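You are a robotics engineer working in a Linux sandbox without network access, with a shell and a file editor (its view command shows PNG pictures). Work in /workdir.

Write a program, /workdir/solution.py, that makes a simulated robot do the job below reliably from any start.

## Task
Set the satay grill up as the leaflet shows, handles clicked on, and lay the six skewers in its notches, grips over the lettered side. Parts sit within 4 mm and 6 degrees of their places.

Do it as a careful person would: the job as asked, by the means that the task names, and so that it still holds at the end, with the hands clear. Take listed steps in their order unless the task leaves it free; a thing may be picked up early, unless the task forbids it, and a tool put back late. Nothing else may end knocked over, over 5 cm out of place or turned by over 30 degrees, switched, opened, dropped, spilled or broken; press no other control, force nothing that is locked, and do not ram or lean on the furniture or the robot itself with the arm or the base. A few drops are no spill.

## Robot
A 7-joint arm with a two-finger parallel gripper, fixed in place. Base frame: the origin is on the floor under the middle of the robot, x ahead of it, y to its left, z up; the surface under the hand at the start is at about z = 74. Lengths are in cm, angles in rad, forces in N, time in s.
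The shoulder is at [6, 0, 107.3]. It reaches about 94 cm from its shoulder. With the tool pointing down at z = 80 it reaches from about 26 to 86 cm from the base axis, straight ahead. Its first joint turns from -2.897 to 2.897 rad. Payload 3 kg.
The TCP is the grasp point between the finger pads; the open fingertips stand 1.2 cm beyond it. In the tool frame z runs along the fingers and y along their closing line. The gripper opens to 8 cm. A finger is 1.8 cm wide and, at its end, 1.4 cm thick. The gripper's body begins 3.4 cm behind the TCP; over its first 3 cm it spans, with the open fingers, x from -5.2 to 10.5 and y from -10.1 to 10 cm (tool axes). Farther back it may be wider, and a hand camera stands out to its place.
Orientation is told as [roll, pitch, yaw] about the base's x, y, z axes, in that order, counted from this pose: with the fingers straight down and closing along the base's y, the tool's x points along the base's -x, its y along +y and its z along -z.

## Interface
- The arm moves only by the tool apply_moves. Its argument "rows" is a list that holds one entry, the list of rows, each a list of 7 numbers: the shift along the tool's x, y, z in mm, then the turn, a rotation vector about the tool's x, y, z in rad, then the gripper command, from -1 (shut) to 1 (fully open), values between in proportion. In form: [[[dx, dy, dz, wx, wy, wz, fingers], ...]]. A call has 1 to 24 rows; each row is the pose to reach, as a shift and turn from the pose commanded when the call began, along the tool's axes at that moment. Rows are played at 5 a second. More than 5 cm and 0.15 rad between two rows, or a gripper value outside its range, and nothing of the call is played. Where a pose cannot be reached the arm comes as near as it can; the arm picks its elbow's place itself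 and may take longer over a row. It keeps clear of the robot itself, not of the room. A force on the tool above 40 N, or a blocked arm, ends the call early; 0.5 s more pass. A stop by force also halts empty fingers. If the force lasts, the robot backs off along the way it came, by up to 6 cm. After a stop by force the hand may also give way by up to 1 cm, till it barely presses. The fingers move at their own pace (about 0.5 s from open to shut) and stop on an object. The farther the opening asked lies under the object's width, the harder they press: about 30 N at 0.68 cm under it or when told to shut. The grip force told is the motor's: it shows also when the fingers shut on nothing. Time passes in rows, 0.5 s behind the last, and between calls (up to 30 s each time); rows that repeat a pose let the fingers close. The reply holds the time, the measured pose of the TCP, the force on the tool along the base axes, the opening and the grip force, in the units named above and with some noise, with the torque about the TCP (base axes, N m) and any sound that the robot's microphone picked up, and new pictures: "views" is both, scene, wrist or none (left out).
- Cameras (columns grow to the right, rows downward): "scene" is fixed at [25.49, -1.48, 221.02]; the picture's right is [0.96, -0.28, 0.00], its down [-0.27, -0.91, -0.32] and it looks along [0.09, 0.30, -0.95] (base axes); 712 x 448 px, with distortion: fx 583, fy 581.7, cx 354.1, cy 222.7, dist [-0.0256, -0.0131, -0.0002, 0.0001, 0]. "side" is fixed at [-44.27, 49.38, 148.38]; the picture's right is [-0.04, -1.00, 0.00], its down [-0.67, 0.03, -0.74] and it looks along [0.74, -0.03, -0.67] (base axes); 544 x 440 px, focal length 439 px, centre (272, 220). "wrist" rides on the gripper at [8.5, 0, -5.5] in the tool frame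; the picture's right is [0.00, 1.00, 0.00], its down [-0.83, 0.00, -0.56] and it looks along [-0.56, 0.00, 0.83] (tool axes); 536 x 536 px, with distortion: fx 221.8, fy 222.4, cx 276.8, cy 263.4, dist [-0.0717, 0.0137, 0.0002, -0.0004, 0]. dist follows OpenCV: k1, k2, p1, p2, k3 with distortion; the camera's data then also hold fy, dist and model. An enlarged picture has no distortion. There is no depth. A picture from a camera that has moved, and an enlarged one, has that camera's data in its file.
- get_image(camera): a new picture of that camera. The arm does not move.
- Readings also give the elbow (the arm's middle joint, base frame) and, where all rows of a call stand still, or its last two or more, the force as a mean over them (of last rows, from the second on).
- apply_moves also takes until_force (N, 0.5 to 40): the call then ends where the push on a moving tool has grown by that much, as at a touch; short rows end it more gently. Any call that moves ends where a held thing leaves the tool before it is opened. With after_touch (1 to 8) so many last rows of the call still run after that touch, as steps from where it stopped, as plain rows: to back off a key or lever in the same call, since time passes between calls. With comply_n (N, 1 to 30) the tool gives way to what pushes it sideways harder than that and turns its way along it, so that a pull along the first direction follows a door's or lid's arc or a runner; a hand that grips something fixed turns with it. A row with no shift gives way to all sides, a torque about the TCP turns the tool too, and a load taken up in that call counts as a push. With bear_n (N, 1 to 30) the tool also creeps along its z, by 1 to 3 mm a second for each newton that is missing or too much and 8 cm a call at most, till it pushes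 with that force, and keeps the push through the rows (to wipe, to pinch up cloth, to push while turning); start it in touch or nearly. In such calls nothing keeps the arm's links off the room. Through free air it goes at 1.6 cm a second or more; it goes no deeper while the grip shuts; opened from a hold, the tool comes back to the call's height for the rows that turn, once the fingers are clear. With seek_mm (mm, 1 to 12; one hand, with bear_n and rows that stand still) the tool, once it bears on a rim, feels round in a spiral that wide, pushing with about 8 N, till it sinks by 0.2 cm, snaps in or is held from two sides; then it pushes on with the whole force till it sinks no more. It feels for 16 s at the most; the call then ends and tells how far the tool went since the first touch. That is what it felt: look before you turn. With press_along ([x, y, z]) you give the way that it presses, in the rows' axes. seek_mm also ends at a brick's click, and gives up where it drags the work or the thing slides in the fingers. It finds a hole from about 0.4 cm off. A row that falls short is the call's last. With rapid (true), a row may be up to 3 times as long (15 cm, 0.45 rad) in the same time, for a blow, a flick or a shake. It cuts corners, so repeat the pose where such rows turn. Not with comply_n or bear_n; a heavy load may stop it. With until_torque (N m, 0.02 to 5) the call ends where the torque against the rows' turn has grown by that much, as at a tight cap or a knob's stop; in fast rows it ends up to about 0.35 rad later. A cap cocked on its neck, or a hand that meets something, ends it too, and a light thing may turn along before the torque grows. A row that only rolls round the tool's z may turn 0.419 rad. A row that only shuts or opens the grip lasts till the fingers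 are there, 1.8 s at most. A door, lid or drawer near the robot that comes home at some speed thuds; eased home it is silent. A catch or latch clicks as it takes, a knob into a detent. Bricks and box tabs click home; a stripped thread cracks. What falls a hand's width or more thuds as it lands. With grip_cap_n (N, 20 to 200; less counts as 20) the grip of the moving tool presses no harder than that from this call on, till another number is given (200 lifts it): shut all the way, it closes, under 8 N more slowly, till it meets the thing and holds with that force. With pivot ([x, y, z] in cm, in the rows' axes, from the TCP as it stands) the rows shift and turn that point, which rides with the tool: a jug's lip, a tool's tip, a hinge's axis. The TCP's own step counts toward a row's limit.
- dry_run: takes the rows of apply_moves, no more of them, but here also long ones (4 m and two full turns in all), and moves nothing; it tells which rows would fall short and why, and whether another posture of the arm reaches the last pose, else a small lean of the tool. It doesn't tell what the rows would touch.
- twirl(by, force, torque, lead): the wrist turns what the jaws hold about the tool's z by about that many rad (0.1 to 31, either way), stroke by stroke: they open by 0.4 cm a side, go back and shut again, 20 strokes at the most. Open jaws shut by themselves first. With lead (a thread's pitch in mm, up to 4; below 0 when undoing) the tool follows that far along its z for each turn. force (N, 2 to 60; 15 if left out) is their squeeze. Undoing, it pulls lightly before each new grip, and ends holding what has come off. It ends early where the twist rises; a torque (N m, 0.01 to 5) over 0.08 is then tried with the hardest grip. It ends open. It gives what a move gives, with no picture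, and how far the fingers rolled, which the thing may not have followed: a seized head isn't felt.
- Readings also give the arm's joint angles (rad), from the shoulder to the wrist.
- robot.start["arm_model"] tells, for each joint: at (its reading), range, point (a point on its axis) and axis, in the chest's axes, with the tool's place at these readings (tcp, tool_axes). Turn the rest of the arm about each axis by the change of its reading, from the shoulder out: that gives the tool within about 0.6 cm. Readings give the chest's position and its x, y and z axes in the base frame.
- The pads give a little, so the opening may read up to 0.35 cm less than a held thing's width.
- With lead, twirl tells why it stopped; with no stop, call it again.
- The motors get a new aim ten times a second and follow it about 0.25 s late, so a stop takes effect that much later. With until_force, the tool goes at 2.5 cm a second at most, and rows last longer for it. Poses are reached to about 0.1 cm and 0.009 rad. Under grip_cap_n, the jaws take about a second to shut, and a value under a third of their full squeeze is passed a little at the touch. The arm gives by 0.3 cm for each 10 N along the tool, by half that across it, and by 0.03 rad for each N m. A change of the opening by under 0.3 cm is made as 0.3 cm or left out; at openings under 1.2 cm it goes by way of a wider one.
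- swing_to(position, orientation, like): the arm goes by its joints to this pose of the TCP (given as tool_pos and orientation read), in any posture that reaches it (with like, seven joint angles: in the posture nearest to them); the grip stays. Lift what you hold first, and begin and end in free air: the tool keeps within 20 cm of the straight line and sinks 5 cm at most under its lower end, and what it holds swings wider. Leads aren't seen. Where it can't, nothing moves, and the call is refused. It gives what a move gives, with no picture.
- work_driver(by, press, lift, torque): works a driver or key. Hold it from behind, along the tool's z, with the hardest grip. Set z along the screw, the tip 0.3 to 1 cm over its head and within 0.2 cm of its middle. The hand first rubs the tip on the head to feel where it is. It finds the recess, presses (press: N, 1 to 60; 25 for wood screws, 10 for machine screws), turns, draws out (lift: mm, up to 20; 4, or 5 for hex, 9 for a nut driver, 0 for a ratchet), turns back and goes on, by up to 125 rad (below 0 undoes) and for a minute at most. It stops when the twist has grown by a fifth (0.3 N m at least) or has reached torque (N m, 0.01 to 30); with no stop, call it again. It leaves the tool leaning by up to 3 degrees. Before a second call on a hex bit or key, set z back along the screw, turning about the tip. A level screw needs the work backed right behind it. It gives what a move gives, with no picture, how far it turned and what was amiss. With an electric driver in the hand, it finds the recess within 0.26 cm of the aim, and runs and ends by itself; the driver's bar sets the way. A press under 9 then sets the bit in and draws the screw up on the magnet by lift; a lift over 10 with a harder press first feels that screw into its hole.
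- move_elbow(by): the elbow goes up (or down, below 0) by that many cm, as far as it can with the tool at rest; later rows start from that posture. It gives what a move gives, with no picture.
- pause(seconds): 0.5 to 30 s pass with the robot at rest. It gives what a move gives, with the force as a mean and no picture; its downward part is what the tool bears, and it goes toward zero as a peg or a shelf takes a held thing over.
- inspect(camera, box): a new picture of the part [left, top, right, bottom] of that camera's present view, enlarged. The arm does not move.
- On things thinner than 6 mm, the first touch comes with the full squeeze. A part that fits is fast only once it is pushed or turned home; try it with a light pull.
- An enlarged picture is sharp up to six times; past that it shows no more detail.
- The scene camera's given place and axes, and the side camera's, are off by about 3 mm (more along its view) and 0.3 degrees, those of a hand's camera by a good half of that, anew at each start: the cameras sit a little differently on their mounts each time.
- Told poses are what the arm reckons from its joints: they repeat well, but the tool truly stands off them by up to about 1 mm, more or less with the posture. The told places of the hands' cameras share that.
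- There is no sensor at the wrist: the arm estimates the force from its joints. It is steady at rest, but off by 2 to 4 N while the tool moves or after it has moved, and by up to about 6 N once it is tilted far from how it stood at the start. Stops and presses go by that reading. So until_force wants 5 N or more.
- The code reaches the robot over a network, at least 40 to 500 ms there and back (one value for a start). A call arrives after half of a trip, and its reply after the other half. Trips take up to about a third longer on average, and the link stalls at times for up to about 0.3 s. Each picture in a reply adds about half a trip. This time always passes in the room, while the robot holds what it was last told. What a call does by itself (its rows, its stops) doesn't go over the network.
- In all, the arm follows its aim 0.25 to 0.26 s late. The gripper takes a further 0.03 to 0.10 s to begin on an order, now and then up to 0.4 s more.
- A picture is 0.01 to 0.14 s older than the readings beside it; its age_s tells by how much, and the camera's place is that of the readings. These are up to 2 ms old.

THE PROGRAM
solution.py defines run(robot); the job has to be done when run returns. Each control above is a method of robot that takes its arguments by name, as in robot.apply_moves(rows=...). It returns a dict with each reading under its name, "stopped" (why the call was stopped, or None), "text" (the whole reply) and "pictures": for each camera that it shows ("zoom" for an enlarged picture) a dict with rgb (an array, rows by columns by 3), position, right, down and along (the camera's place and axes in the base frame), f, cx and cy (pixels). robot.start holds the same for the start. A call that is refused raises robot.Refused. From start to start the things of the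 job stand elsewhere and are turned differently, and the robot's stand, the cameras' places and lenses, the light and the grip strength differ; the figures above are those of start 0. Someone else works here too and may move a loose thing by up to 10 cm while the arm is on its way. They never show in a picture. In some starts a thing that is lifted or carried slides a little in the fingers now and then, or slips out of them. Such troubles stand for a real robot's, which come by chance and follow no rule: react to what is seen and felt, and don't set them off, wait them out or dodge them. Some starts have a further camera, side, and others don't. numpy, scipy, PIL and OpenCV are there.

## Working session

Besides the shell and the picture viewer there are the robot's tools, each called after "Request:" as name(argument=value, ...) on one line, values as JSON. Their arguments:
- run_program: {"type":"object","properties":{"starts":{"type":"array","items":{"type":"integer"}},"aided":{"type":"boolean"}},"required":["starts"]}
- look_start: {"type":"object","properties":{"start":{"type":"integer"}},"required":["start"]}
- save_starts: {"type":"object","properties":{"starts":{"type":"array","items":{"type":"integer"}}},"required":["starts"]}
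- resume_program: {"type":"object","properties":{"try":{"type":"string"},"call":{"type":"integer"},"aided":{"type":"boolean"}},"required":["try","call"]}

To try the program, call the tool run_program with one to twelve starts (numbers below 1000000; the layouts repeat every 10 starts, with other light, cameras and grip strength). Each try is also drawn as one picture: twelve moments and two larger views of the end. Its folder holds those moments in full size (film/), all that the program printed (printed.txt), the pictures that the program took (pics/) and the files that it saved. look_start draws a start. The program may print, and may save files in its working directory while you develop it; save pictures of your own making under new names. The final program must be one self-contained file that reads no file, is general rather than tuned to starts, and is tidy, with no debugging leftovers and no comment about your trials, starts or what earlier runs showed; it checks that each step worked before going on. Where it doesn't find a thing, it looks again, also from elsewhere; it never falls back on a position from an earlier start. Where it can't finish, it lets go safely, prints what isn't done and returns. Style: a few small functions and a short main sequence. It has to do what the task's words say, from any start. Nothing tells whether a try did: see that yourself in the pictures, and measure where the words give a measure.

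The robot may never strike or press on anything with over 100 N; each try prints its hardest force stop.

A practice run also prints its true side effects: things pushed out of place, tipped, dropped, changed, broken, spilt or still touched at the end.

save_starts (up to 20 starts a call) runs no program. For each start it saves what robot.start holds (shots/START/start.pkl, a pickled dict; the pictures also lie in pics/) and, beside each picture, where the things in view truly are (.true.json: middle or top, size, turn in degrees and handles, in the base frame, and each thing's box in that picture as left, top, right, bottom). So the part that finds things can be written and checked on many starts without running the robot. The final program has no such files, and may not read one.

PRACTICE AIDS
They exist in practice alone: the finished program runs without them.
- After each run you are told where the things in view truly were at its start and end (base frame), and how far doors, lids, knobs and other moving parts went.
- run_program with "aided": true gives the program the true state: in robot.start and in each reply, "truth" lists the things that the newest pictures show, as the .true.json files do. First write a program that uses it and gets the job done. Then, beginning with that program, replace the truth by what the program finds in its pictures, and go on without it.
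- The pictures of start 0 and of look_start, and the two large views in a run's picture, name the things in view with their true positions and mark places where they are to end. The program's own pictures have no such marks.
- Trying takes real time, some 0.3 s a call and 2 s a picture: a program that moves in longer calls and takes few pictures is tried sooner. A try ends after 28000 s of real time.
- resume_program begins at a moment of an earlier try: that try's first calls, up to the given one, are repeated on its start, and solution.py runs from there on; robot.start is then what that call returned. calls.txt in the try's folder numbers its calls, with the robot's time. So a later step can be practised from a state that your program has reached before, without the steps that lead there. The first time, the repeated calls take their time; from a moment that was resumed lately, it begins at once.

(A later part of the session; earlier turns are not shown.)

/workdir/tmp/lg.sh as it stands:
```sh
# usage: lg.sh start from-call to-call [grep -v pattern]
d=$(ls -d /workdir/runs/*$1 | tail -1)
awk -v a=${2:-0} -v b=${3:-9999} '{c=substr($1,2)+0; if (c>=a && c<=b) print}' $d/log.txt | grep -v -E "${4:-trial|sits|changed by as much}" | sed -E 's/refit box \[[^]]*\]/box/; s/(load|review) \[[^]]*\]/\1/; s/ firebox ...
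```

Request:
run_program(starts=[210,211,212,213,214,215,216,217,218,219], aided=true)

```text
start 210: the program ran to its end; ended at 658 s after 453 calls; force stops 0; side effects: none; picture: runs/080_start210/film.png
truly, at the start (base frame, cm): grill firebox middle [39.8, 41.1, 79.1], turned -46.0 degrees; fire grate middle [20.2, 57.0, 76.2], turned 46.0 degrees; charcoal log middle [9.3, 65.1, 75.7], turned 103.0 degrees; charcoal log middle [36.2, 80.6, 75.7], turned 87.0 degrees; charcoal log middle [12.3, 75.1, 75.7], turned -147.0 degrees; charcoal log middle [23.5, 80.1, 75.7], turned 25.0 degrees; notched rail middle [27.5, 29.0, 76.3], turned -41.0 degrees; notched rail middle [30.3, 32.3, 76.3], turned -41.0 degrees; shrimp skewer middle [47.5, 7.2, 75.4], turned -123.0 degrees; vegetable skewer middle [72.4, 19.7, 75.6], turned -150.0 degrees; shrimp skewer middle [56.6, 9.7, 75.5], turned 45.0 degrees; shrimp skewer middle [60.2, 13.3, 75.5], turned 45.0 degrees; vegetable skewer middle [67.7, 38.6, 74.8], turned -143.0 degrees; shrimp skewer middle [63.8, 16.9, 75.5], turned 45.0 degrees; grill handle middle [-5.2, 65.8, 75.2], turned -88.0 degrees; grill handle middle [3.4, 53.8, 75.2], turned 150.0 degrees
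truly, at the end (base frame, cm): grill firebox middle [39.8, 41.1, 79.1], turned -46.0 degrees; fire grate middle [39.9, 41.1, 80.4], turned -46.0 degrees; charcoal log middle [33.3, 47.7, 80.5], turned 133.0 degrees; charcoal log middle [42.5, 38.4, 80.5], turned 134.0 degrees; charcoal log middle [46.3, 34.4, 80.5], turned 134.0 degrees; charcoal log middle [37.1, 43.8, 80.5], turned -46.0 degrees; notched rail middle [35.3, 36.8, 84.0], turned 134.0 degrees; notched rail middle [44.2, 45.6, 84.0], turned 134.0 degrees; shrimp skewer middle [47.5, 7.2, 75.4], turned -123.0 degrees; vegetable skewer middle [72.4, 19.7, 75.6], turned -150.0 degrees; shrimp skewer middle [56.6, 9.7, 75.5], turned 45.0 degrees; shrimp skewer middle [60.2, 13.3, 75.5], turned 45.0 degrees; vegetable skewer middle [67.7, 38.6, 74.8], turned -143.0 degrees; shrimp skewer middle [63.8, 16.9, 75.5], turned 45.0 degrees; grill handle middle [51.2, 29.4, 81.7], turned -45.0 degrees; grill handle middle [28.4, 52.8, 81.7], turned 134.0 degrees
Trying again: the arm was stopped on its way (None)
Trying again: the arm was stopped on its way (None)
Trying again: the rail does not go into its place

start 211: the program ran to its end; ended at 1162 s after 553 calls; force stops 3, the hardest at 54 N; side effects: none; picture: runs/080_start211/film.png
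truly, at the start (base frame, cm): grill firebox middle [55.6, 33.3, 79.1], turned -47.0 degrees; fire grate middle [35.1, 54.7, 76.2], turned 60.0 degrees; charcoal log middle [18.4, 62.1, 75.7], turned -41.0 degrees; charcoal log middle [37.6, 77.8, 75.7], turned -71.0 degrees; charcoal log middle [22.8, 72.0, 75.7], turned 49.0 degrees; charcoal log middle [55.1, 50.7, 75.7], turned -134.0 degrees; notched rail middle [42.3, 22.3, 76.3], turned -46.0 degrees; notched rail middle [45.4, 25.4, 76.3], turned -46.0 degrees; shrimp skewer middle [64.1, -4.0, 75.1], turned -128.0 degrees; vegetable skewer middle [81.6, 13.4, 75.6], turned 45.0 degrees; shrimp skewer middle [70.7, 2.6, 75.5], turned 45.0 degrees; shrimp skewer middle [74.4, 6.2, 75.5], turned 45.0 degrees; vegetable skewer middle [86.1, 15.3, 75.6], turned -132.0 degrees; shrimp skewer middle [78.0, 9.8, 75.5], turned 45.0 degrees; grill handle middle [9.9, 56.2, 75.2], turned 31.0 degrees; grill handle middle [18.1, 44.9, 75.2], turned 59.0 degrees
truly, at the end (base frame, cm): grill firebox middle [55.6, 33.3, 79.1], turned -47.0 degrees; fire grate middle [55.5, 33.3, 80.4], turned -47.0 degrees; charcoal log middle [49.3, 40.2, 80.5], turned 133.0 degrees; charcoal log middle [58.3, 30.5, 80.5], turned -47.0 degrees; charcoal log middle [62.1, 26.4, 80.5], turned -48.0 degrees; charcoal log middle [53.1, 36.1, 80.5], turned 133.0 degrees; notched rail middle [27.4, 40.9, 74.1], turned 135.0 degrees; notched rail middle [27.1, 40.4, 74.4], turned -45.0 degrees; shrimp skewer middle [64.1, -4.0, 75.1], turned -128.0 degrees; vegetable skewer middle [81.6, 13.4, 75.6], turned 45.0 degrees; shrimp skewer middle [70.7, 2.6, 75.5], turned 45.0 degrees; shrimp skewer middle [74.4, 6.2, 75.5], turned 45.0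 degrees; vegetable skewer middle [86.1, 15.3, 75.6], turned -132.0 degrees; shrimp skewer middle [78.0, 9.8, 75.5], turned 45.0 degrees; grill handle middle [66.7, 21.3, 81.7], turned -48.0 degrees; grill handle middle [44.6, 45.3, 81.7], turned -48.0 degrees
Trying again: the arm was stopped on its way (stopped in row 3: the held thing left the tool; the commanded pose is now the measured one)
Trying again: the arm was stopped on its way (None)
Trying again: the arm was stopped on its way (None)
Trying again: the fingers met something beside the fallen rail
Trying again: the fallen rail did not come upright
Trying again: the fallen rail is not where it was
Trying again: the fallen rail did not come upright
Trying again: no fallen rail can be reached
Trying again: no fallen rail can be reached
Trying again: no fallen rail can be reached

start 212: the program ran to its end; ended at 868 s after 484 calls; force stops 0; side effects: none; picture: runs/080_start212/film.png
truly, at the start (base frame, cm): grill firebox middle [46.8, 34.4, 79.1], turned -51.0 degrees; fire grate middle [28.2, 53.8, 76.2], turned 49.0 degrees; charcoal log middle [5.3, 55.6, 75.7], turned -61.0 degrees; charcoal log middle [43.1, 79.4, 75.7], turned -140.0 degrees; charcoal log middle [37.4, 74.4, 75.7], turned -138.0 degrees; charcoal log middle [58.0, 48.3, 75.7], turned 3.0 degrees; notched rail middle [37.1, 17.5, 76.3], turned -50.0 degrees; notched rail middle [40.5, 20.3, 76.3], turned -50.0 degrees; shrimp skewer middle [58.3, -5.4, 75.1], turned -142.0 degrees; vegetable skewer middle [75.6, 11.9, 75.6], turned 40.0 degrees; shrimp skewer middle [63.8, 2.1, 75.5], turned 40.0 degrees; shrimp skewer middle [67.7, 5.4, 75.5], turned 40.0 degrees; vegetable skewer middle [72.3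, 37.4, 74.8], turned -136.0 degrees; shrimp skewer middle [71.7, 8.6, 75.5], turned 40.0 degrees; grill handle middle [16.0, 39.3, 75.2], turned 79.0 degrees; grill handle middle [17.9, 60.5, 75.2], turned 118.0 degrees
truly, at the end (base frame, cm): grill firebox middle [46.8, 34.4, 79.1], turned -51.0 degrees; fire grate middle [46.8, 34.4, 80.4], turned -52.0 degrees; charcoal log middle [41.0, 41.7, 80.5], turned -51.0 degrees; charcoal log middle [49.2, 31.4, 80.5], turned 128.0 degrees; charcoal log middle [44.4, 37.5, 80.5], turned 127.0 degrees; charcoal log middle [52.7, 27.1, 80.5], turned -51.0 degrees; notched rail middle [41.9, 30.5, 84.0], turned 128.0 degrees; notched rail middle [51.7, 38.3, 84.0], turned 129.0 degrees; shrimp skewer middle [58.3, -5.4, 75.1], turned -142.0 degrees; vegetable skewer middle [75.6, 11.9, 75.6], turned 40.0 degrees; shrimp skewer middle [63.8, 2.1, 75.5], turned 40.0 degrees; shrimp skewer middle [67.7, 5.4, 75.5], turned 40.0 degrees; vegetable skewer middle [72.3, 37.4, 74.8], turned -136.0 degrees; shrimp skewer middle [71.7, 8.6, 75.5], turned 40.0 degrees; grill handle middle [36.7, 47.1, 81.7], turned -52.0 degrees; grill handle middle [57.0, 21.6, 81.7], turned 128.0 degrees
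Trying again: the log does not go into its place
Trying again: no log could be brought within grasp
Trying again: the arm was stopped on its way (None)
Trying again: the arm was stopped on its way (None)

start 213: the program ran to its end; ended at 831 s after 531 calls; force stops 2, the hardest at 40 N; side effects: none; picture: runs/080_start213/film.png
truly, at the start (base frame, cm): grill firebox middle [52.0, 14.6, 79.1], turned -92.0 degrees; fire grate middle [53.0, 41.7, 76.2], turned 0.0 degrees; charcoal log middle [44.5, 60.5, 75.7], turned -143.0 degrees; charcoal log middle [71.4, 32.0, 75.7], turned 77.0 degrees; charcoal log middle [56.3, 57.9, 75.7], turned -175.0 degrees; charcoal log middle [66.7, 57.7, 75.7], turned 74.0 degrees; notched rail middle [35.3, 18.3, 76.3], turned -91.0 degrees; notched rail middle [39.7, 18.2, 76.3], turned -91.0 degrees; shrimp skewer middle [36.0, -12.8, 75.5], turned 2.0 degrees; vegetable skewer middle [69.2, 13.7, 74.8], turned -163.0 degrees; shrimp skewer middle [42.3, -18.3, 75.5], turned -3.0 degrees; shrimp skewer middle [47.4, -18.5, 75.5], turned -3.0 degrees; vegetable skewer middle [60.3, -21.4, 75.6], turned 2.0 degrees; shrimp skewer middle [52.5, -18.7, 75.5], turned -3.0 degrees; grill handle middle [34.4, 48.6, 75.2], turned -21.0 degrees; grill handle middle [33.1, 63.1, 75.2], turned 53.0 degrees
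truly, at the end (base frame, cm): grill firebox middle [52.0, 14.6, 79.1], turned -92.0 degrees; fire grate middle [52.7, 14.7, 80.4], turned -94.0 degrees; charcoal log middle [54.7, 24.5, 80.5], turned 88.0 degrees; charcoal log middle [52.1, 5.2, 80.5], turned -95.0 degrees; charcoal log middle [53.0, 18.7, 80.5], turned 86.0 degrees; charcoal log middle [66.7, 57.7, 75.7], turned 74.0 degrees; notched rail middle [35.3, 18.3, 76.3], turned -91.0 degrees; notched rail middle [39.7, 18.2, 76.3], turned -91.0 degrees; shrimp skewer middle [36.0, -12.8, 75.5], turned 2.0 degrees; vegetable skewer middle [69.2, 13.7, 74.8], turned -163.0 degrees; shrimp skewer middle [42.3, -18.3, 75.5], turned -3.0 degrees; shrimp skewer middle [47.4, -18.5, 75.5], turned -3.0 degrees; vegetable skewer middle [60.3, -21.4, 75.6], turned 2.0 degrees; shrimp skewer middle [52.5, -18.7, 75.5], turned -3.0 degrees; grill handle middle [52.5, 30.9, 81.7], turned -91.0 degrees; grill handle middle [51.6, -1.7, 81.7], turned -91.0 degrees
Trying again: a log is not in its place
Trying again: the log is not where it was
Trying again: the log is not where it was
Trying again: no log could be brought within grasp
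Trying again: no log could be brought within grasp
Trying again: no log could be brought within grasp
Trying again: the log is not where it was
Trying again: the log was not caught
Trying again: no log could be brought within grasp

start 214: the program ran to its end; ended at 609 s after 343 calls; force stops 0; side effects: none; picture: runs/080_start214/film.png
truly, at the start (base frame, cm): grill firebox middle [58.7, 22.6, 79.1], turned -41.0 degrees; fire grate middle [37.7, 39.0, 76.2], turned 48.0 degrees; charcoal log middle [16.9, 55.0, 75.7], turned -80.0 degrees; charcoal log middle [42.0, 71.8, 75.7], turned -67.0 degrees; charcoal log middle [33.5, 63.1, 75.7], turned 123.0 degrees; charcoal log middle [29.2, 50.2, 75.7], turned -68.0 degrees; notched rail middle [42.2, 8.3, 76.3], turned -49.0 degrees; notched rail middle [45.5, 11.2, 76.3], turned -49.0 degrees; shrimp skewer middle [61.3, -14.3, 75.2], turned -135.0 degrees; vegetable skewer middle [82.6, -1.9, 75.6], turned 45.0 degrees; shrimp skewer middle [71.8, -12.7, 75.5], turned 45.0 degrees; shrimp skewer middle [75.4, -9.1, 75.5], turned 45.0 degrees; vegetable skewer middle [86.2, 1.7, 75.6], turned 45.0 degrees; shrimp skewer middle [79.0, -5.5, 75.5], turned 45.0 degrees; grill handle middle [13.9, 40.1, 75.2], turned -78.0 degrees; grill handle middle [25.9, 24.2, 75.2], turned -106.0 degrees
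truly, at the end (base frame, cm): grill firebox middle [58.7, 22.6, 79.1], turned -41.0 degrees; fire grate middle [58.7, 22.5, 80.4], turned 139.0 degrees; charcoal log middle [65.7, 16.5, 80.5], turned -41.0 degrees; charcoal log middle [61.4, 20.2, 80.5], turned -40.0 degrees; charcoal log middle [55.7, 25.1, 80.5], turned 139.0 degrees; charcoal log middle [51.5, 28.8, 80.5], turned 139.0 degrees; notched rail middle [54.7, 17.7, 84.0], turned 139.0 degrees; notched rail middle [62.9, 27.2, 84.0], turned 139.0 degrees; shrimp skewer middle [61.3, -14.3, 75.2], turned -135.0 degrees; vegetable skewer middle [82.6, -1.9, 75.6], turned 45.0 degrees; shrimp skewer middle [71.8, -12.7, 75.5], turned 45.0 degrees; shrimp skewer middle [75.4, -9.1, 75.5], turned 45.0 degrees; vegetable skewer middle [86.2, 1.7, 75.6], turned 45.0 degrees; shrimp skewer middle [79.0, -5.5, 75.5], turned 45.0 degrees; grill handle middle [71.0, 11.9, 81.7], turned -41.0 degrees; grill handle middle [46.3, 33.2, 81.7], turned 138.0 degrees
Trying again: the arm was stopped on its way (None)
Trying again: the arm was stopped on its way (None)

start 215: the program ran to its end; ended at 695 s after 428 calls; force stops 0; side effects: none; picture: runs/080_start215/film.png
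truly, at the start (base frame, cm): grill firebox middle [47.7, 41.4, 79.1], turned -40.0 degrees; fire grate middle [31.5, 60.9, 76.2], turned 46.0 degrees; charcoal log middle [5.0, 70.5, 75.7], turned -13.0 degrees; charcoal log middle [19.4, 74.0, 75.7], turned -112.0 degrees; charcoal log middle [51.2, 59.7, 75.7], turned -41.0 degrees; charcoal log middle [44.1, 78.2, 75.7], turned -141.0 degrees; notched rail middle [33.6, 29.8, 76.3], turned -44.0 degrees; notched rail middle [36.6, 33.0, 76.3], turned -44.0 degrees; shrimp skewer middle [60.2, 1.9, 75.5], turned 45.0 degrees; vegetable skewer middle [74.5, 16.4, 75.6], turned 45.0 degrees; shrimp skewer middle [63.8, 5.6, 75.5], turned 45.0 degrees; shrimp skewer middle [67.3, 9.2, 75.5], turned 45.0 degrees; vegetable skewer middle [82.7, 22.6, 75.4], turned -103.0 degrees; shrimp skewer middle [70.9, 12.8, 75.5], turned 45.0 degrees; grill handle middle [9.2, 56.0, 75.2], turned 76.0 degrees; grill handle middle [18.1, 43.9, 75.2], turned 54.0 degrees
truly, at the end (base frame, cm): grill firebox middle [47.7, 41.4, 79.1], turned -40.0 degrees; fire grate middle [47.7, 41.5, 80.4], turned -40.0 degrees; charcoal log middle [40.6, 47.5, 80.5], turned 140.0 degrees; charcoal log middle [44.7, 43.9, 80.5], turned 140.0 degrees; charcoal log middle [54.8, 35.4, 80.5], turned -40.0 degrees; charcoal log middle [50.6, 39.0, 80.5], turned 140.0 degrees; notched rail middle [43.6, 36.7, 84.0], turned 140.0 degrees; notched rail middle [51.9, 46.2, 84.0], turned 140.0 degrees; shrimp skewer middle [60.2, 1.9, 75.5], turned 45.0 degrees; vegetable skewer middle [74.5, 16.4, 75.6], turned 45.0 degrees; shrimp skewer middle [63.8, 5.6, 75.5], turned 45.0 degrees; shrimp skewer middle [67.3, 9.2, 75.5], turned 45.0 degrees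; vegetable skewer middle [82.7, 22.6, 75.4], turned -103.0 degrees; shrimp skewer middle [70.9, 12.8, 75.5], turned 45.0 degrees; grill handle middle [60.2, 31.0, 81.7], turned -39.0 degrees; grill handle middle [35.2, 51.9, 81.7], turned -40.0 degrees
Trying again: the arm was stopped on its way (None)
Trying again: the fingers met something beside the rail
Trying again: the arm was stopped on its way (None)
Trying again: the rail was not caught
Trying again: the rail is not where it was
Trying again: a rail is not in its place

start 216: the program ran to its end; ended at 571 s after 368 calls; force stops 0; side effects: none; picture: runs/080_start216/film.png
truly, at the start (base frame, cm): grill firebox middle [41.5, 40.5, 79.1], turned -42.0 degrees; fire grate middle [22.1, 59.9, 76.2], turned 45.0 degrees; charcoal log middle [3.5, 70.9, 75.7], turned -31.0 degrees; charcoal log middle [16.2, 75.3, 75.7], turned -101.0 degrees; charcoal log middle [37.6, 74.4, 75.7], turned -124.0 degrees; charcoal log middle [25.2, 83.9, 75.7], turned 138.0 degrees; notched rail middle [26.3, 30.0, 76.3], turned -47.0 degrees; notched rail middle [29.5, 33.0, 76.3], turned -47.0 degrees; shrimp skewer middle [50.6, 1.2, 75.2], turned 38.0 degrees; vegetable skewer middle [67.2, 19.7, 75.6], turned 47.0 degrees; shrimp skewer middle [56.7, 8.5, 75.5], turned 47.0 degrees; shrimp skewer middle [60.2, 12.2, 75.5], turned 47.0 degrees; vegetable skewer middle [62.1, 40.7, 74.8], turned -116.0 degrees; shrimp skewer middle [63.7, 16.0, 75.5], turned 47.0 degrees; grill handle middle [2.3, 54.5, 75.2], turned 54.0 degrees; grill handle middle [10.6, 44.1, 75.2], turned 67.0 degrees
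truly, at the end (base frame, cm): grill firebox middle [41.5, 40.5, 79.1], turned -42.0 degrees; fire grate middle [41.4, 40.6, 80.4], turned -43.0 degrees; charcoal log middle [34.5, 46.8, 80.5], turned -43.0 degrees; charcoal log middle [48.5, 34.3, 80.5], turned 137.0 degrees; charcoal log middle [38.6, 43.3, 80.5], turned 138.0 degrees; charcoal log middle [44.3, 37.9, 80.5], turned 138.0 degrees; notched rail middle [37.2, 35.9, 84.0], turned 137.0 degrees; notched rail middle [45.6, 45.2, 84.0], turned 138.0 degrees; shrimp skewer middle [50.6, 1.2, 75.2], turned 38.0 degrees; vegetable skewer middle [67.2, 19.7, 75.6], turned 47.0 degrees; shrimp skewer middle [56.7, 8.5, 75.5], turned 47.0 degrees; shrimp skewer middle [60.2, 12.2, 75.5], turned 47.0 degrees; vegetable skewer middle [62.1, 40.7, 74.8], turned -116.0 degrees; shrimp skewer middle [63.7, 16.0, 75.5], turned 47.0 degrees; grill handle middle [53.5, 29.5, 81.7], turned -42.0 degrees; grill handle middle [29.4, 51.5, 81.7], turned -42.0 degrees
Trying again: the arm was stopped on its way (None)
Trying again: the arm was stopped on its way (None)

start 217: the program ran to its end; ended at 648 s after 370 calls; force stops 0; side effects: none; picture: runs/080_start217/film.png
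truly, at the start (base frame, cm): grill firebox middle [41.3, 49.9, 79.1], turned -36.0 degrees; fire grate middle [19.9, 65.1, 76.2], turned 44.0 degrees; charcoal log middle [-0.3, 80.8, 75.7], turned 137.0 degrees; charcoal log middle [16.7, 78.6, 75.7], turned 50.0 degrees; charcoal log middle [45.9, 65.3, 75.7], turned -144.0 degrees; charcoal log middle [30.0, 83.1, 75.7], turned 132.0 degrees; notched rail middle [28.7, 35.7, 76.3], turned -45.0 degrees; notched rail middle [31.8, 38.8, 76.3], turned -45.0 degrees; shrimp skewer middle [46.1, 13.1, 74.7], turned 46.0 degrees; vegetable skewer middle [68.1, 29.4, 75.6], turned 51.0 degrees; shrimp skewer middle [58.3, 13.1, 75.5], turned -129.0 degrees; shrimp skewer middle [61.7, 21.4, 75.5], turned 51.0 degrees; vegetable skewer middle [74.7, 31.7, 75.6], turned -138.0 degrees; shrimp skewer middle [64.9, 25.4, 75.5], turned 51.0 degrees; grill handle middle [2.3, 64.5, 75.2], turned 83.0 degrees; grill handle middle [10.4, 48.2, 75.2], turned -137.0 degrees
truly, at the end (base frame, cm): grill firebox middle [41.3, 49.9, 79.1], turned -36.0 degrees; fire grate middle [41.2, 49.9, 80.4], turned -37.0 degrees; charcoal log middle [48.9, 44.3, 80.5], turned 143.0 degrees; charcoal log middle [33.8, 55.5, 80.5], turned 143.0 degrees; charcoal log middle [38.1, 52.2, 80.5], turned 143.0 degrees; charcoal log middle [44.5, 47.7, 80.5], turned 143.0 degrees; notched rail middle [37.6, 44.7, 84.0], turned 143.0 degrees; notched rail middle [45.0, 55.0, 84.0], turned 144.0 degrees; shrimp skewer middle [46.1, 13.1, 74.7], turned 46.0 degrees; vegetable skewer middle [68.1, 29.4, 75.6], turned 51.0 degrees; shrimp skewer middle [58.3, 13.1, 75.5], turned -129.0 degrees; shrimp skewer middle [61.7, 21.4, 75.5], turned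 51.0 degrees; vegetable skewer middle [74.7, 31.7, 75.6], turned -138.0 degrees; shrimp skewer middle [64.9, 25.4, 75.5], turned 51.0 degrees; grill handle middle [54.4, 40.2, 81.7], turned -37.0 degrees; grill handle middle [28.2, 59.5, 81.7], turned 144.0 degrees
Trying again: the arm was stopped on its way (None)
Trying again: the arm was stopped on its way (None)

start 218: the program ran to its end; ended at 806 s after 419 calls; force stops 0; side effects: none; picture: runs/080_start218/film.png
truly, at the start (base frame, cm): grill firebox middle [60.0, 15.6, 79.1], turned -94.0 degrees; fire grate middle [58.0, 41.7, 76.2], turned 0.0 degrees; charcoal log middle [49.2, 54.0, 75.7], turned 0.0 degrees; charcoal log middle [55.0, 53.1, 75.7], turned -2.0 degrees; charcoal log middle [62.1, 55.5, 75.7], turned -3.0 degrees; charcoal log middle [73.2, 54.7, 75.7], turned -147.0 degrees; notched rail middle [41.4, 18.0, 76.3], turned -98.0 degrees; notched rail middle [45.8, 17.5, 76.3], turned -98.0 degrees; shrimp skewer middle [40.8, -17.7, 75.5], turned -1.0 degrees; vegetable skewer middle [61.2, -17.9, 75.6], turned -1.0 degrees; shrimp skewer middle [45.9, -17.8, 75.5], turned -1.0 degrees; shrimp skewer middle [51.0, -17.8, 75.5], turned -1.0 degrees; vegetable skewer middle [83.1, -12.5, 74.8], turned 163.0 degrees; shrimp skewer middle [56.1, -17.9, 75.5], turned -1.0 degrees; grill handle middle [57.9, 66.7, 75.2], turned 100.0 degrees; grill handle middle [40.5, 49.2, 75.2], turned 0.0 degrees
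truly, at the end (base frame, cm): grill firebox middle [60.0, 15.6, 79.1], turned -94.0 degrees; fire grate middle [60.0, 15.6, 80.4], turned -94.0 degrees; charcoal log middle [60.6, 24.9, 80.5], turned -93.0 degrees; charcoal log middle [59.4, 6.2, 80.5], turned 86.0 degrees; charcoal log middle [60.3, 19.4, 80.5], turned -94.0 degrees; charcoal log middle [59.8, 11.6, 80.5], turned 87.0 degrees; notched rail middle [53.8, 16.0, 84.0], turned -94.0 degrees; notched rail middle [66.4, 15.0, 84.0], turned 86.0 degrees; shrimp skewer middle [40.8, -17.7, 75.5], turned -1.0 degrees; vegetable skewer middle [61.2, -17.9, 75.6], turned -1.0 degrees; shrimp skewer middle [45.9, -17.8, 75.5], turned -1.0 degrees; shrimp skewer middle [51.0, -17.8, 75.5], turned -1.0 degrees; vegetable skewer middle [83.1, -12.5, 74.8], turned 163.0 degrees; shrimp skewer middle [56.1, -17.9, 75.5], turned -1.0 degrees; grill handle middle [58.9, -0.7, 81.7], turned 86.0 degrees; grill handle middle [61.2, 31.8, 81.7], turned -94.0 degrees
Trying again: the arm was stopped on its way (None)
Trying again: the arm was stopped on its way (None)

start 219: the program ran to its end; ended at 916 s after 396 calls; force stops 0; side effects: none; picture: runs/080_start219/film.png
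truly, at the start (base frame, cm): grill firebox middle [39.6, 45.7, 79.1], turned 137.0 degrees; fire grate middle [15.9, 58.4, 76.2], turned 41.0 degrees; charcoal log middle [-11.6, 60.9, 75.7], turned 38.0 degrees; charcoal log middle [-1.9, 75.0, 75.7], turned 41.0 degrees; charcoal log middle [35.2, 78.9, 75.7], turned 78.0 degrees; charcoal log middle [17.1, 80.9, 75.7], turned -49.0 degrees; notched rail middle [23.8, 24.9, 76.3], turned -44.0 degrees; notched rail middle [26.9, 28.0, 76.3], turned -44.0 degrees; shrimp skewer middle [46.9, 5.8, 75.5], turned 45.0 degrees; vegetable skewer middle [61.2, 20.3, 75.6], turned 45.0 degrees; shrimp skewer middle [50.5, 9.4, 75.5], turned 45.0 degrees; shrimp skewer middle [54.0, 13.0, 75.5], turned 45.0 degrees; vegetable skewer middle [75.8, 29.5, 74.9], turned 101.0 degrees; shrimp skewer middle [57.6, 16.7, 75.5], turned 45.0 degrees; grill handle middle [6.2, 63.3, 75.2], turned 143.0 degrees; grill handle middle [21.5, 41.7, 75.2], turned -137.0 degrees
truly, at the end (base frame, cm): grill firebox middle [39.6, 45.7, 79.1], turned 137.0 degrees; fire grate middle [39.7, 45.7, 80.4], turned 137.0 degrees; charcoal log middle [46.3, 39.2, 80.5], turned 136.0 degrees; charcoal log middle [32.7, 52.1, 80.5], turned 137.0 degrees; charcoal log middle [36.7, 48.4, 80.5], turned 137.0 degrees; charcoal log middle [42.4, 43.0, 80.5], turned 136.0 degrees; notched rail middle [43.9, 50.3, 84.0], turned -43.0 degrees; notched rail middle [28.9, 30.3, 74.1], turned -45.0 degrees; shrimp skewer middle [46.9, 5.8, 75.5], turned 45.0 degrees; vegetable skewer middle [61.2, 20.3, 75.6], turned 45.0 degrees; shrimp skewer middle [50.5, 9.4, 75.5], turned 45.0 degrees; shrimp skewer middle [54.0, 13.0, 75.5], turned 45.0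 degrees; vegetable skewer middle [75.8, 29.5, 74.9], turned 101.0 degrees; shrimp skewer middle [57.6, 16.7, 75.5], turned 45.0 degrees; grill handle middle [51.4, 34.5, 81.7], turned -42.0 degrees; grill handle middle [27.7, 56.9, 81.7], turned -44.0 degrees
Trying again: the arm was stopped on its way (None)
Trying again: the arm was stopped on its way (None)
Trying again: no fallen rail can be reached
Trying again: no fallen rail can be reached
Trying again: no fallen rail can be reached
Trying again: no fallen rail can be reached
Trying again: no fallen rail can be reached
Trying again: no fallen rail can be reached
Trying again: no fallen rail can be reached
```

```bash
cd /workdir; for d in runs/080_*; do echo "== $d"; grep -E "FORCED DROP|TROUBLE|STOPPED|ROOM|TURN|STOOD|RAILS (tipped|narr)|PLAN fallen|40 N" $d/log.txt | sed -E 's/^\[([0-9]+) [0-9]+s\]/\1/; s/PLAN fallen rail .* (None|\[[^]]*\])$/F \1/; s/FORCED DROP rail.*/DROP/; s/STOOD UP.*/UP/; s/TROUBLE the arm was stopped on its way.*/lost/; s/RAILS //; s/reply stopped.*40 N.*/40N/' | cut -c1-70 | tr '\n' ';'; echo; done
```

```text
== runs/080_start210
237 DROP;238 lost;292 DROP;293 lost;301 F None;331 tipped 3.980 [(38, 1.2)];333 narrowed 1.560 [(61, 1.6)];338 UP;388 TROUBLE the rail does not go into its place;
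== runs/080_start211
112 lost;272 DROP;273 lost;292 DROP;293 lost;301 F None;307 40N;308 TROUBLE the fingers met something beside the fallen rail;308 F [3.21 -2.39];318 F None;350 tipped 3.920 [(0, 1.8), (0, 2.1)];352 narrowed 1.690 [(0, 1.8), (0, 2.1)];357 TROUBLE the fallen rail did not come upright;382 F None;387 TROUBLE the fallen rail is not where it was;413 F None;445 tipped 3.980 [(0, 0.1), (0, 0.4)];447 narrowed 1.810 [(0, 0.1), (0, 0.4)];452 TROUBLE the fallen rail did not come upright;478 TROUBLE no fallen rail can be reached;502 TROUBLE no fallen rail can be reached;526 TROUBLE no fallen rail can be reached;550 TROUBLE no fallen rail can be reached;550 STOPPED no fallen rail can be reached;
== runs/080_start212
174 TROUBLE the log does not go into its place;293 TROUBLE no log could be brought within grasp;365 DROP;366 lost;420 DROP;421 lost;
== runs/080_start213
169 TROUBLE a log is not in its place;192 TROUBLE the log is not where it was;212 TROUBLE the log is not where it was;279 TROUBLE no log could be brought within grasp;339 TROUBLE no log could be brought within grasp;378 40N;394 TROUBLE no log could be brought within grasp;407 TROUBLE the log is not where it was;433 40N;446 TROUBLE the log was not caught;486 TROUBLE no log could be brought within grasp;528 TROUBLE no log could be brought within grasp;528 STOPPED no log could be brought within grasp;
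== runs/080_start214
212 DROP;213 lost;282 DROP;283 lost;
== runs/080_start215
239 DROP;240 lost;255 TROUBLE the fingers met something beside the rail;267 DROP;268 lost;289 TROUBLE the rail was not caught;294 TROUBLE the rail is not where it was;376 TROUBLE a rail is not in its place;
== runs/080_start216
253 DROP;254 lost;309 DROP;310 lost;
== runs/080_start217
236 DROP;237 lost;308 DROP;309 lost;
== runs/080_start218
238 DROP;239 lost;306 DROP;307 lost;314 F [4.67 6.49];325 F [-1.71 2.46];328 F None;338 TURN;344 F None;376 tipped 3.980 [(38, 1.2)];378 narrowed 1.690 [(62, 1.7)];383 UP;
== runs/080_start219
262 DROP;263 lost;335 DROP;336 lost;344 TROUBLE no fallen rail can be reached;351 TROUBLE no fallen rail can be reached;358 TROUBLE no fallen rail can be reached;365 TROUBLE no fallen rail can be reached;372 TROUBLE no fallen rail can be reached;379 TROUBLE no fallen rail can be reached;386 TROUBLE no fallen rail can be reached;393 TROUBLE no fallen rail can be reached;393 STOPPED no fallen rail can be reached;
```

```bash
cd /workdir; sh tmp/lg.sh 080_start213 140 235 "trial|refit box|sits|review.*s=0.[89].*off \[-?0.[01]" | cut -c1-210 | head -70
```

```text
[143] PLAN log [56.36 57.93 74.04 94.62 0.05 -0.1] grip [-3.3 0. 2.4 0. 0. 0.] 5.500 None
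[146] locate [56.29 57.96 74.04 94.98 0. 0.] s=0.71 n=179 err=[-0.1 0. 0. 0.] log
[148] locate [56.31 57.96 74.04 94.89 0.02 0.01] s=0.76 n=179 err=[-0.1 0. 0. -0.1] log
[151] pinch log -0.021 3.800 31.900
[154] load s=0.70 n=88 err=[-0.1 0. 0.1 -0.1] log moved [0.02 -0.05 0.01 -0.34 0.08 0.]
[156] load s=0.64 n=88 err=[0. 0. 0.1 -0.2] log moved [-0.09 0.07 -0.01 -0.05 0. -0.02]
[159] load s=0.73 n=66 err=[0. 0. 0. -0.2] log moved [0.01 -0.04 0. 0. 0.01 0.01]
[159] lowered 0.027
[167] review s=0.84 n=179 err=[0. -0.1 0. -0.3] log off [0. 0.21 0. -0.4 -0.01 0.]
[169] TROUBLE a log is not in its place
[169] PLAN log [52.35 24.4 78.84 -8.46 0.01 0.09] grip [-3.3 0. 4.6 0. 0. 0.] 0.000 [8. 0.22]
[172] locate [52.32 24.34 78.84 -8.52 0. 0.08] s=0.88 n=176 err=[0.1 0. 0. -0.5] log
[174] locate [52.38 24.33 78.84 -8.6 -0.01 0.06] s=0.80 n=166 err=[0. 0. 0. -0.6] log
[176] reply stopped in row 17: the force on the tool changed by as much as was asked; the commanded pose now lies on the row's line, as far along as the tool got at [49.0
[178] reply stopped in row 6: the force on the tool changed by as much as was asked; the commanded pose now lies on the row's line, as far along as the tool got at [51.35
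[179] PLAN log [54.64 24.33 78.84 -8.6 -0.01 0.06] grip [-3.3 0. 4.6 0. 0. 0.] 0.000 [6. 0.15]
[182] locate [55.03 23.91 78.84 -9.22 0. 0.06] s=0.58 n=141 err=[-2.3 0. 0. -0.2] log
[184] locate [55.24 23.88 78.84 -9.27 0. 0.05] s=0.52 n=141 err=[-2.5 0. 0. -0.3] log
[186] reply stopped in row 18: the force on the tool changed by as much as was asked; the commanded pose now lies on the row's line, as far along as the tool got at [51.9
[189] PLAN log [61.24 24. 78.84 -9.27 0. 0.05] grip [3.3 0. 2.4 0. 0. 0.] 5.500 None
[192] locate [61.78 23.28 78.84 -8.66 0. 0.06] s=0.09 n=132 err=[-8.7 0.5 0. -5.7] log
[192] TROUBLE the log is not where it was
[199] finds log [(np.float64(0.53), 0.22, 109), (np.float64(0.5), 0.13, 89), (np.float64(0.49), 0.2, 222), (np.float64(0.47), 0.21, 177), (np.float64(0.32), 0.18, 165)]
[199] RUMMAGED [53.09 24.08 78.95 -3. -0.05 -2.82] s=0.93 n=372 err=[0. 0.1 0.2 0.] log
[199] resting [53.09 24.08 74.04 -3. 0. 0.] s=0.00 n=0 err=[0. 0.1 -4.8 0.] log
[199] PLAN log [53.09 24.08 78.95 -3. -0.05 -2.82] grip [-3.3 0. 4.6 0. 0. 0.] 0.000 [6.95 0.85]
[202] locate [53.06 24.08 78.95 -3.19 -0.06 -2.75] s=0.92 n=179 err=[0. 0.1 0.2 -0.2] log
[204] locate [53.04 24.11 78.94 -2.97 -0.04 -2.67] s=0.81 n=179 err=[0. 0.1 0.1 0.] log
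[206] reply stopped in row 18: the force on the tool changed by as much as was asked; the commanded pose now lies on the row's line, as far along as the tool got at [49.8
[209] PLAN log [59.93 24.95 78.94 -2.97 -0.04 -2.67] grip [3.3 0. 2.4 0. 0. 0.] 5.500 None
[212] locate [59.49 24. 78.99 -2.78 -0.03 -2.61] s=0.40 n=138 err=[-4.6 0. 0.2 1.2] log
[212] TROUBLE the log is not where it was
[219] finds log [(np.float64(0.6), 0.15, 160), (np.float64(0.48), 0.19, 249), (np.float64(0.46), 0.16, 141), (np.float64(0.46), 0.21, 194), (np.float64(0.43), 0.31, 157)]
[219] RUMMAGED [54.77 24.31 78.85 -4.13 0.53 -1.01] s=0.94 n=316 err=[0.1 0. 0. -0.1] log
[219] resting [55.81 23.47 74.04 -1.86 0.05 0.01] s=0.46 n=48 err=[-1. 0.8 -4.8 2.1] log
[219] PLAN log [54.77 24.31 78.85 -4.13 0.53 -1.01] grip [-3.3 0. 4.6 0. 0. 0.] 0.000 [4.99 -0.36]
[222] locate [54.78 24.32 78.85 -4.02 0.52 -0.99] s=0.84 n=144 err=[0.1 0. 0. 0.] log
[224] locate [54.82 24.3 78.86 -4.19 0.52 -0.96] s=0.86 n=146 err=[0.1 0. 0.1 -0.2] log
[226] reply stopped in row 18: the force on the tool changed by as much as was asked; the commanded pose now lies on the row's line, as far along as the tool got at [51.5
[228] reply stopped in row 2: the force on the tool changed by as much as was asked; the commanded pose now lies on the row's line, as far along as the tool got at [51.7 
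[229] PLAN log [54.96 24.26 78.86 -4.19 0.52 -0.96] grip [-3.3 0. 4.6 0. 0. 0.] 0.000 [4.99 -0.37]
[232] locate [54.37 24.26 78.86 -3.67 0.49 -0.94] s=0.86 n=170 err=[0. 0. 0.1 0.3] log
[234] locate [54.38 24.26 78.87 -3.78 0.46 -0.91] s=0.80 n=170 err=[0. 0. 0.1 0.2] log
```

```bash
cd /workdir; grep -E "^\[(1[0-6][0-9]) " runs/080_start213/log.txt | grep -E "review|sits|NUDGE|lowered|PLAN|TROUBLE" | cut -c1-190; echo; grep -E "^\[(1[4-9][0-9]|2[0-9][0-9]|3[0-2][0-9]) " runs/080_start212/log.txt | grep -E "review|sits|NUDGE|lowered|PLAN|TROUBLE|load" | cut -c1-170 | head -40
```

```text
[116 196s] lowered -0.006
[116 196s] sits [-0.09 -0.11 0.] [-0.21 0.2 0.22]
[121 202s] review [52.16 24.05 78.83 -1.98 -0.01 0.01] s=0.88 n=143 err=[0. 0. 0. 0.] log off [-0.12 0. 0. -0.1 -0.01 0.01]
[121 202s] sits [-0.12 0. 0.] [0.01 -0.01 -0.1]
[121 202s] PLAN log [71.45 31.98 74.04 166.94 -0.04 -0.01] grip [0. 0. 2.4 0. 0. 0.] 5.500 None
[138 230s] lowered 0.038
[138 230s] sits [0.03 -0.04 0.05] [-0.4 0.1 -0.42]
[143 236s] review [52.16 24.02 78.85 -1.96 -0.01 0.02] s=0.89 n=142 err=[0. 0. 0. 0.] log off [-0.11 0.01 0. -0.1 -0.01 0.01]
[143 236s] review [51.65 5.25 78.85 -2.7 -0.03 0.01] s=0.97 n=143 err=[0. 0. 0. -0.7] log off [-0.01 -0.11 0. -0.84 -0.03 0.01]
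[143 236s] sits [-0.11 0.01 0.] [0.01 -0.01 -0.1]
[143 236s] sits [-0.01 -0.11 0.] [0.01 -0.03 -0.84]
[143 236s] PLAN log [56.36 57.93 74.04 94.62 0.05 -0.1] grip [-3.3 0. 2.4 0. 0. 0.] 5.500 None
[159 259s] lowered 0.027
[159 259s] sits [-0.03 -0.14 0.02] [0.1 0.09 -0.33]
[167 268s] review [52.37 24.39 78.83 -8.35 0.01 0.03] s=0.89 n=118 err=[0. -0.1 0. -0.4] log off [0.07 0.36 0. -6.49 0.01 0.03]
[167 268s] review [51.66 5.26 78.82 -2.7 -0.03 0.01] s=0.96 n=143 err=[0. 0.1 0. -0.7] log off [-0.01 -0.11 0. -0.84 -0.03 0.01]
[167 268s] review [52.1 18.76 78.82 -2.26 -0.01 0.] s=0.84 n=179 err=[0. -0.1 0. -0.3] log off [0. 0.21 0. -0.4 -0.01 0.]
[167 268s] sits [0.07 0.36 0.] [0.03 0.01 -6.49]
[167 268s] sits [-0.01 -0.11 0.] [0.01 -0.03 -0.84]
[167 268s] sits [-0. 0.21 0.] [0. -0.01 -0.4]
[169 271s] review [52.35 24.4 78.84 -8.46 0.01 0.09] s=0.92 n=228 err=[0.1 -0.1 0. -0.5] log off [0.07 0.44 0.01 -6.69 0.01 0.09]
[169 271s] sits [0.07 0.44 0.01] [0.09 0. -6.69]
[169 271s] sits [0.07 0.44 0.01] [0.09 0. -6.69]
[169 271s] TROUBLE a log is not in its place
[169 271s] PLAN log [52.35 24.4 78.84 -8.46 0.01 0.09] grip [-3.3 0. 4.6 0. 0. 0.] 0.000 [8. 0.22]

[141 249s] PLAN log [50.64 51.97 74. 93.01 0.13 -0.02] grip [3.3 0. 2.4 0. 0. 0.] 5.500 None
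[154 271s] load [52.58 27.05 86.23 -142.14 -0.13 -0.41] s=0.31 n=135 err=[0. 0. 0. -1.1] log moved [-0.04 0.07 0.01 -0.1 -0.02 -0.01]
[156 272s] load [52.72 27.14 84.97 -141.65 -0.03 0.12] s=0.36 n=135 err=[0. 0.1 0.1 -0.7] log moved [-0.02 0.05 0.01 -0.13 -0.03 0.]
[159 278s] load [53.55 27.63 79.73 -141.73 3.85 -0.33] s=0.61 n=113 err=[-0.9 0.1 0.8 -0.7] log moved [-1.02 0.09 0.83 -0.1 3.96 -0.45]
[159 278s] lowered -0.038
[159 278s] sits [-1.02 0.14 0.79] [-0.33 3.85 -0.12]
[162 281s] load [52.74 27.14 84.96 -141.58 0.3 -0.18] s=0.15 n=117 err=[-0.9 0. 0.8 -0.6] tilt=4 log moved [-0.01 0.06 0. -0.04 0.01 -0.02]
[167 289s] load [53.17 27.33 79.8 -141.67 -0.47 -0.5] s=0.63 n=103 err=[-1.4 0. 0.7 -0.7] tilt=1 log moved [-0.55 -0.02 0.17 -0.03 -0.13 -0.58]
[167 289s] lowered 0.712
[170 292s] load [52.54 27.22 84.9 -142.14 0.13 0.11] s=0.40 n=110 err=[-1.4 -0.2 0.8 -0.1] tilt=2 log moved [-0.01 -0.2 -0.01 -0.1 0.02 0.04]
[173 298s] load [52.63 27.52 79.69 -141.67 0.61 0.81] s=0.59 n=108 err=[-1.7 -0.2 0.9 -0.7] tilt=2 log moved [-0.24 -0.25 0.15 0.08 0.62 0.74]
[173 298s] lowered 0.598
[173 298s] sits [-0.28 -0.36 0.75] [0.81 0.62 0.13]
[174 300s] TROUBLE the log does not go into its place
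[183 316s] PLAN log [50.89 52.09 74. 91.89 0.12 -0.04] grip [3.3 0. 2.4 0. 0. 0.] 5.500 None
[186 318s] PLAN log [50.65 53.72 74.05 91.64 -0.02 0.] grip [0. 0. 4.6 120. 0. 0.] 0.000 [1.11 -2.79]
[195 336s] PLAN log [51.76 50.95 74.05 91.65 -0.03 0.] grip [3.3 0. 2.4 0. 0. 0.] 5.500 None
[205 353s] load [52.52 27. 86.42 38.54 0.14 0.27] s=0.57 n=138 err=[0.1 0.2 0. -0.5] tilt=1 log moved [-0.06 0.04 0.01 0.16 -0.04 -0.02]
[207 354s] load [52.59 27.22 84.92 38.21 0.04 -0.26] s=0.55 n=140 err=[0. 0.2 0. -0.8] log moved [-0.04 0. 0.01 0.12 -0.04 -0.01]
[209 359s] load [52.65 27.27 78.9 38.69 0.02 0.17] s=0.80 n=136 err=[0.1 0.2 0.1 -0.3] tilt=1 log moved [0.07 -0.02 0.02 0.03 -0.02 0.02]
[209 359s] lowered -0.053
[209 359s] sits [0.06 0.01 -0.03] [0.17 0.02 0.29]
[214 365s] review [52.58 27.17 78.9 38.86 -0.05 -0.03] s=0.87 n=139 err=[0. 0.1 0.1 -0.1] log off [0.03 -0.03 0. 0.44 -0.05 -0.03]
[214 365s] review [40.84 41.8 78.9 38.06 -0.01 0.04] s=0.63 n=140 err=[-0.1 0.2 0.1 -0.9] log off [-0.08 0.06 0. -0.36 -0.01 0.04]
[214 365s] sits [0.03 -0.03 0.] [-0.03 -0.05 0.44]
[216 369s] review [40.83 41.8 78.89 38.06 -0.01 0.05] s=0.66 n=250 err=[-0.1 0.2 0.1 -0.9] log off [-0.09 0.12 0. -0.32 -0.01 0.05]
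[216 369s] sits [-0.09 0.12 0.] [0.05 -0.01 -0.32]
[216 369s] PLAN log [37.39 74.22 74.05 131.57 0.12 -0.03] grip [-3.3 0. 4.6 0. 0. 0.] 0.000 [-2.97 0.44]
[226 387s] PLAN log [34.28 74.9 74.04 131.46 0.18 0.03] grip [-3.3 0. 2.4 0. 0. 0.] 5.500 None
[240 405s] load [44.44 37.48 86.29 38.28 0.07 0.17] s=0.78 n=79 err=[-0.2 -0.1 0.1 0.3] log moved [0.03 0.03 0. 0. 0.07 0.]
[242 406s] load [44.41 37.58 84.88 38.75 -0.1 -0.01] s=0.57 n=83 err=[-0.1 -0.1 0. -0.2] log moved [-0.05 0.03 0. -0.04 0.01 0.]
[247 413s] load [44.48 37.65 80.05 38.21 0.02 -0.11] s=0.44 n=61 err=[-0.2 -0.2 0. 0.2] log moved [0.06 -0.03 0.01 -0.02 0.06 0.01]
[247 413s] lowered 0.035
[247 413s] sits [0.09 -0.04 0.05] [-0.11 0.02 -0.23]
[255 422s] review [52.53 27.17 78.92 38.67 -0.07 -0.02] s=0.91 n=139 err=[-0.1 0.2 0.1 -0.3] log off [0.02 -0.02 0. 0.21 -0.07 -0.02]
[255 422s] review [40.82 41.79 78.92 38.14 -0.02 0.02] s=0.74 n=140 err=[-0.1 0.2 0.1 -0.9] log off [-0.05 0.05 0. -0.32 -0.02 0.03]
[255 422s] review [44.28 37.65 78.91 36.6 -0.02 0.] s=0.73 n=179 err=[0. -0.2 0.1 -0.4] log off [0.09 0.13 0. -1.86 -0.02 0.]
[255 422s] sits [0.02 -0.02 0.] [-0.02 -0.07 0.21]
[255 422s] sits [-0.05 0.05 0.] [0.02 -0.02 -0.32]
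[255 422s] sits [0.09 0.13 -0.] [-0. -0.02 -1.86]
```

```bash
cd /workdir; sed -n '157,168p' runs/080_start213/calls.txt | cut -c1-200; ls runs/080_start213/pics | grep -E "^(15[0-9]|16[0-9]).*png"; cat tmp/raw.py | head -12
```

```text
157 255.9 s apply_moves
158 259.1 s apply_moves
159 259.3 s get_image
160 260.4 s apply_moves
161 261.2 s apply_moves
162 262.1 s apply_moves
163 263.3 s apply_moves
164 264.8 s apply_moves
165 265.9 s apply_moves
166 267.5 s apply_moves
167 267.6 s get_image
168 271.1 s apply_moves
158_wrist.png
160_wrist.png
162_wrist.png
167_wrist.png
# usage: raw.py run gamma picname... : raw pictures of a run
import sys,cv2,numpy as np,glob
ims=[]
for n in sys.argv[3:]:
    f=glob.glob(f'/workdir/runs/{sys.argv[1]}/pics/{int(n):03d}_*.png')[0]
    im=(255*(cv2.imread(f)/255.)**float(sys.argv[2])).astype(np.uint8)[:440]; cv2.putText(im,n,(5,20),0,0.6,(0,255,255),2); ims.append(im)
cols=min(3,len(ims)); H=max(i.shape[0] for i in ims); W=max(i.shape[1] for i in ims)
M=np.zeros(((len(ims)+cols-1)//cols*H,cols*W,3),np.uint8)
for k,i in enumerate(ims): M[k//cols*H:k//cols*H+i.shape[0],k%cols*W:k%cols*W+i.shape[1]]=i
cv2.imwrite('/workdir/tmp/a.png',M)
```

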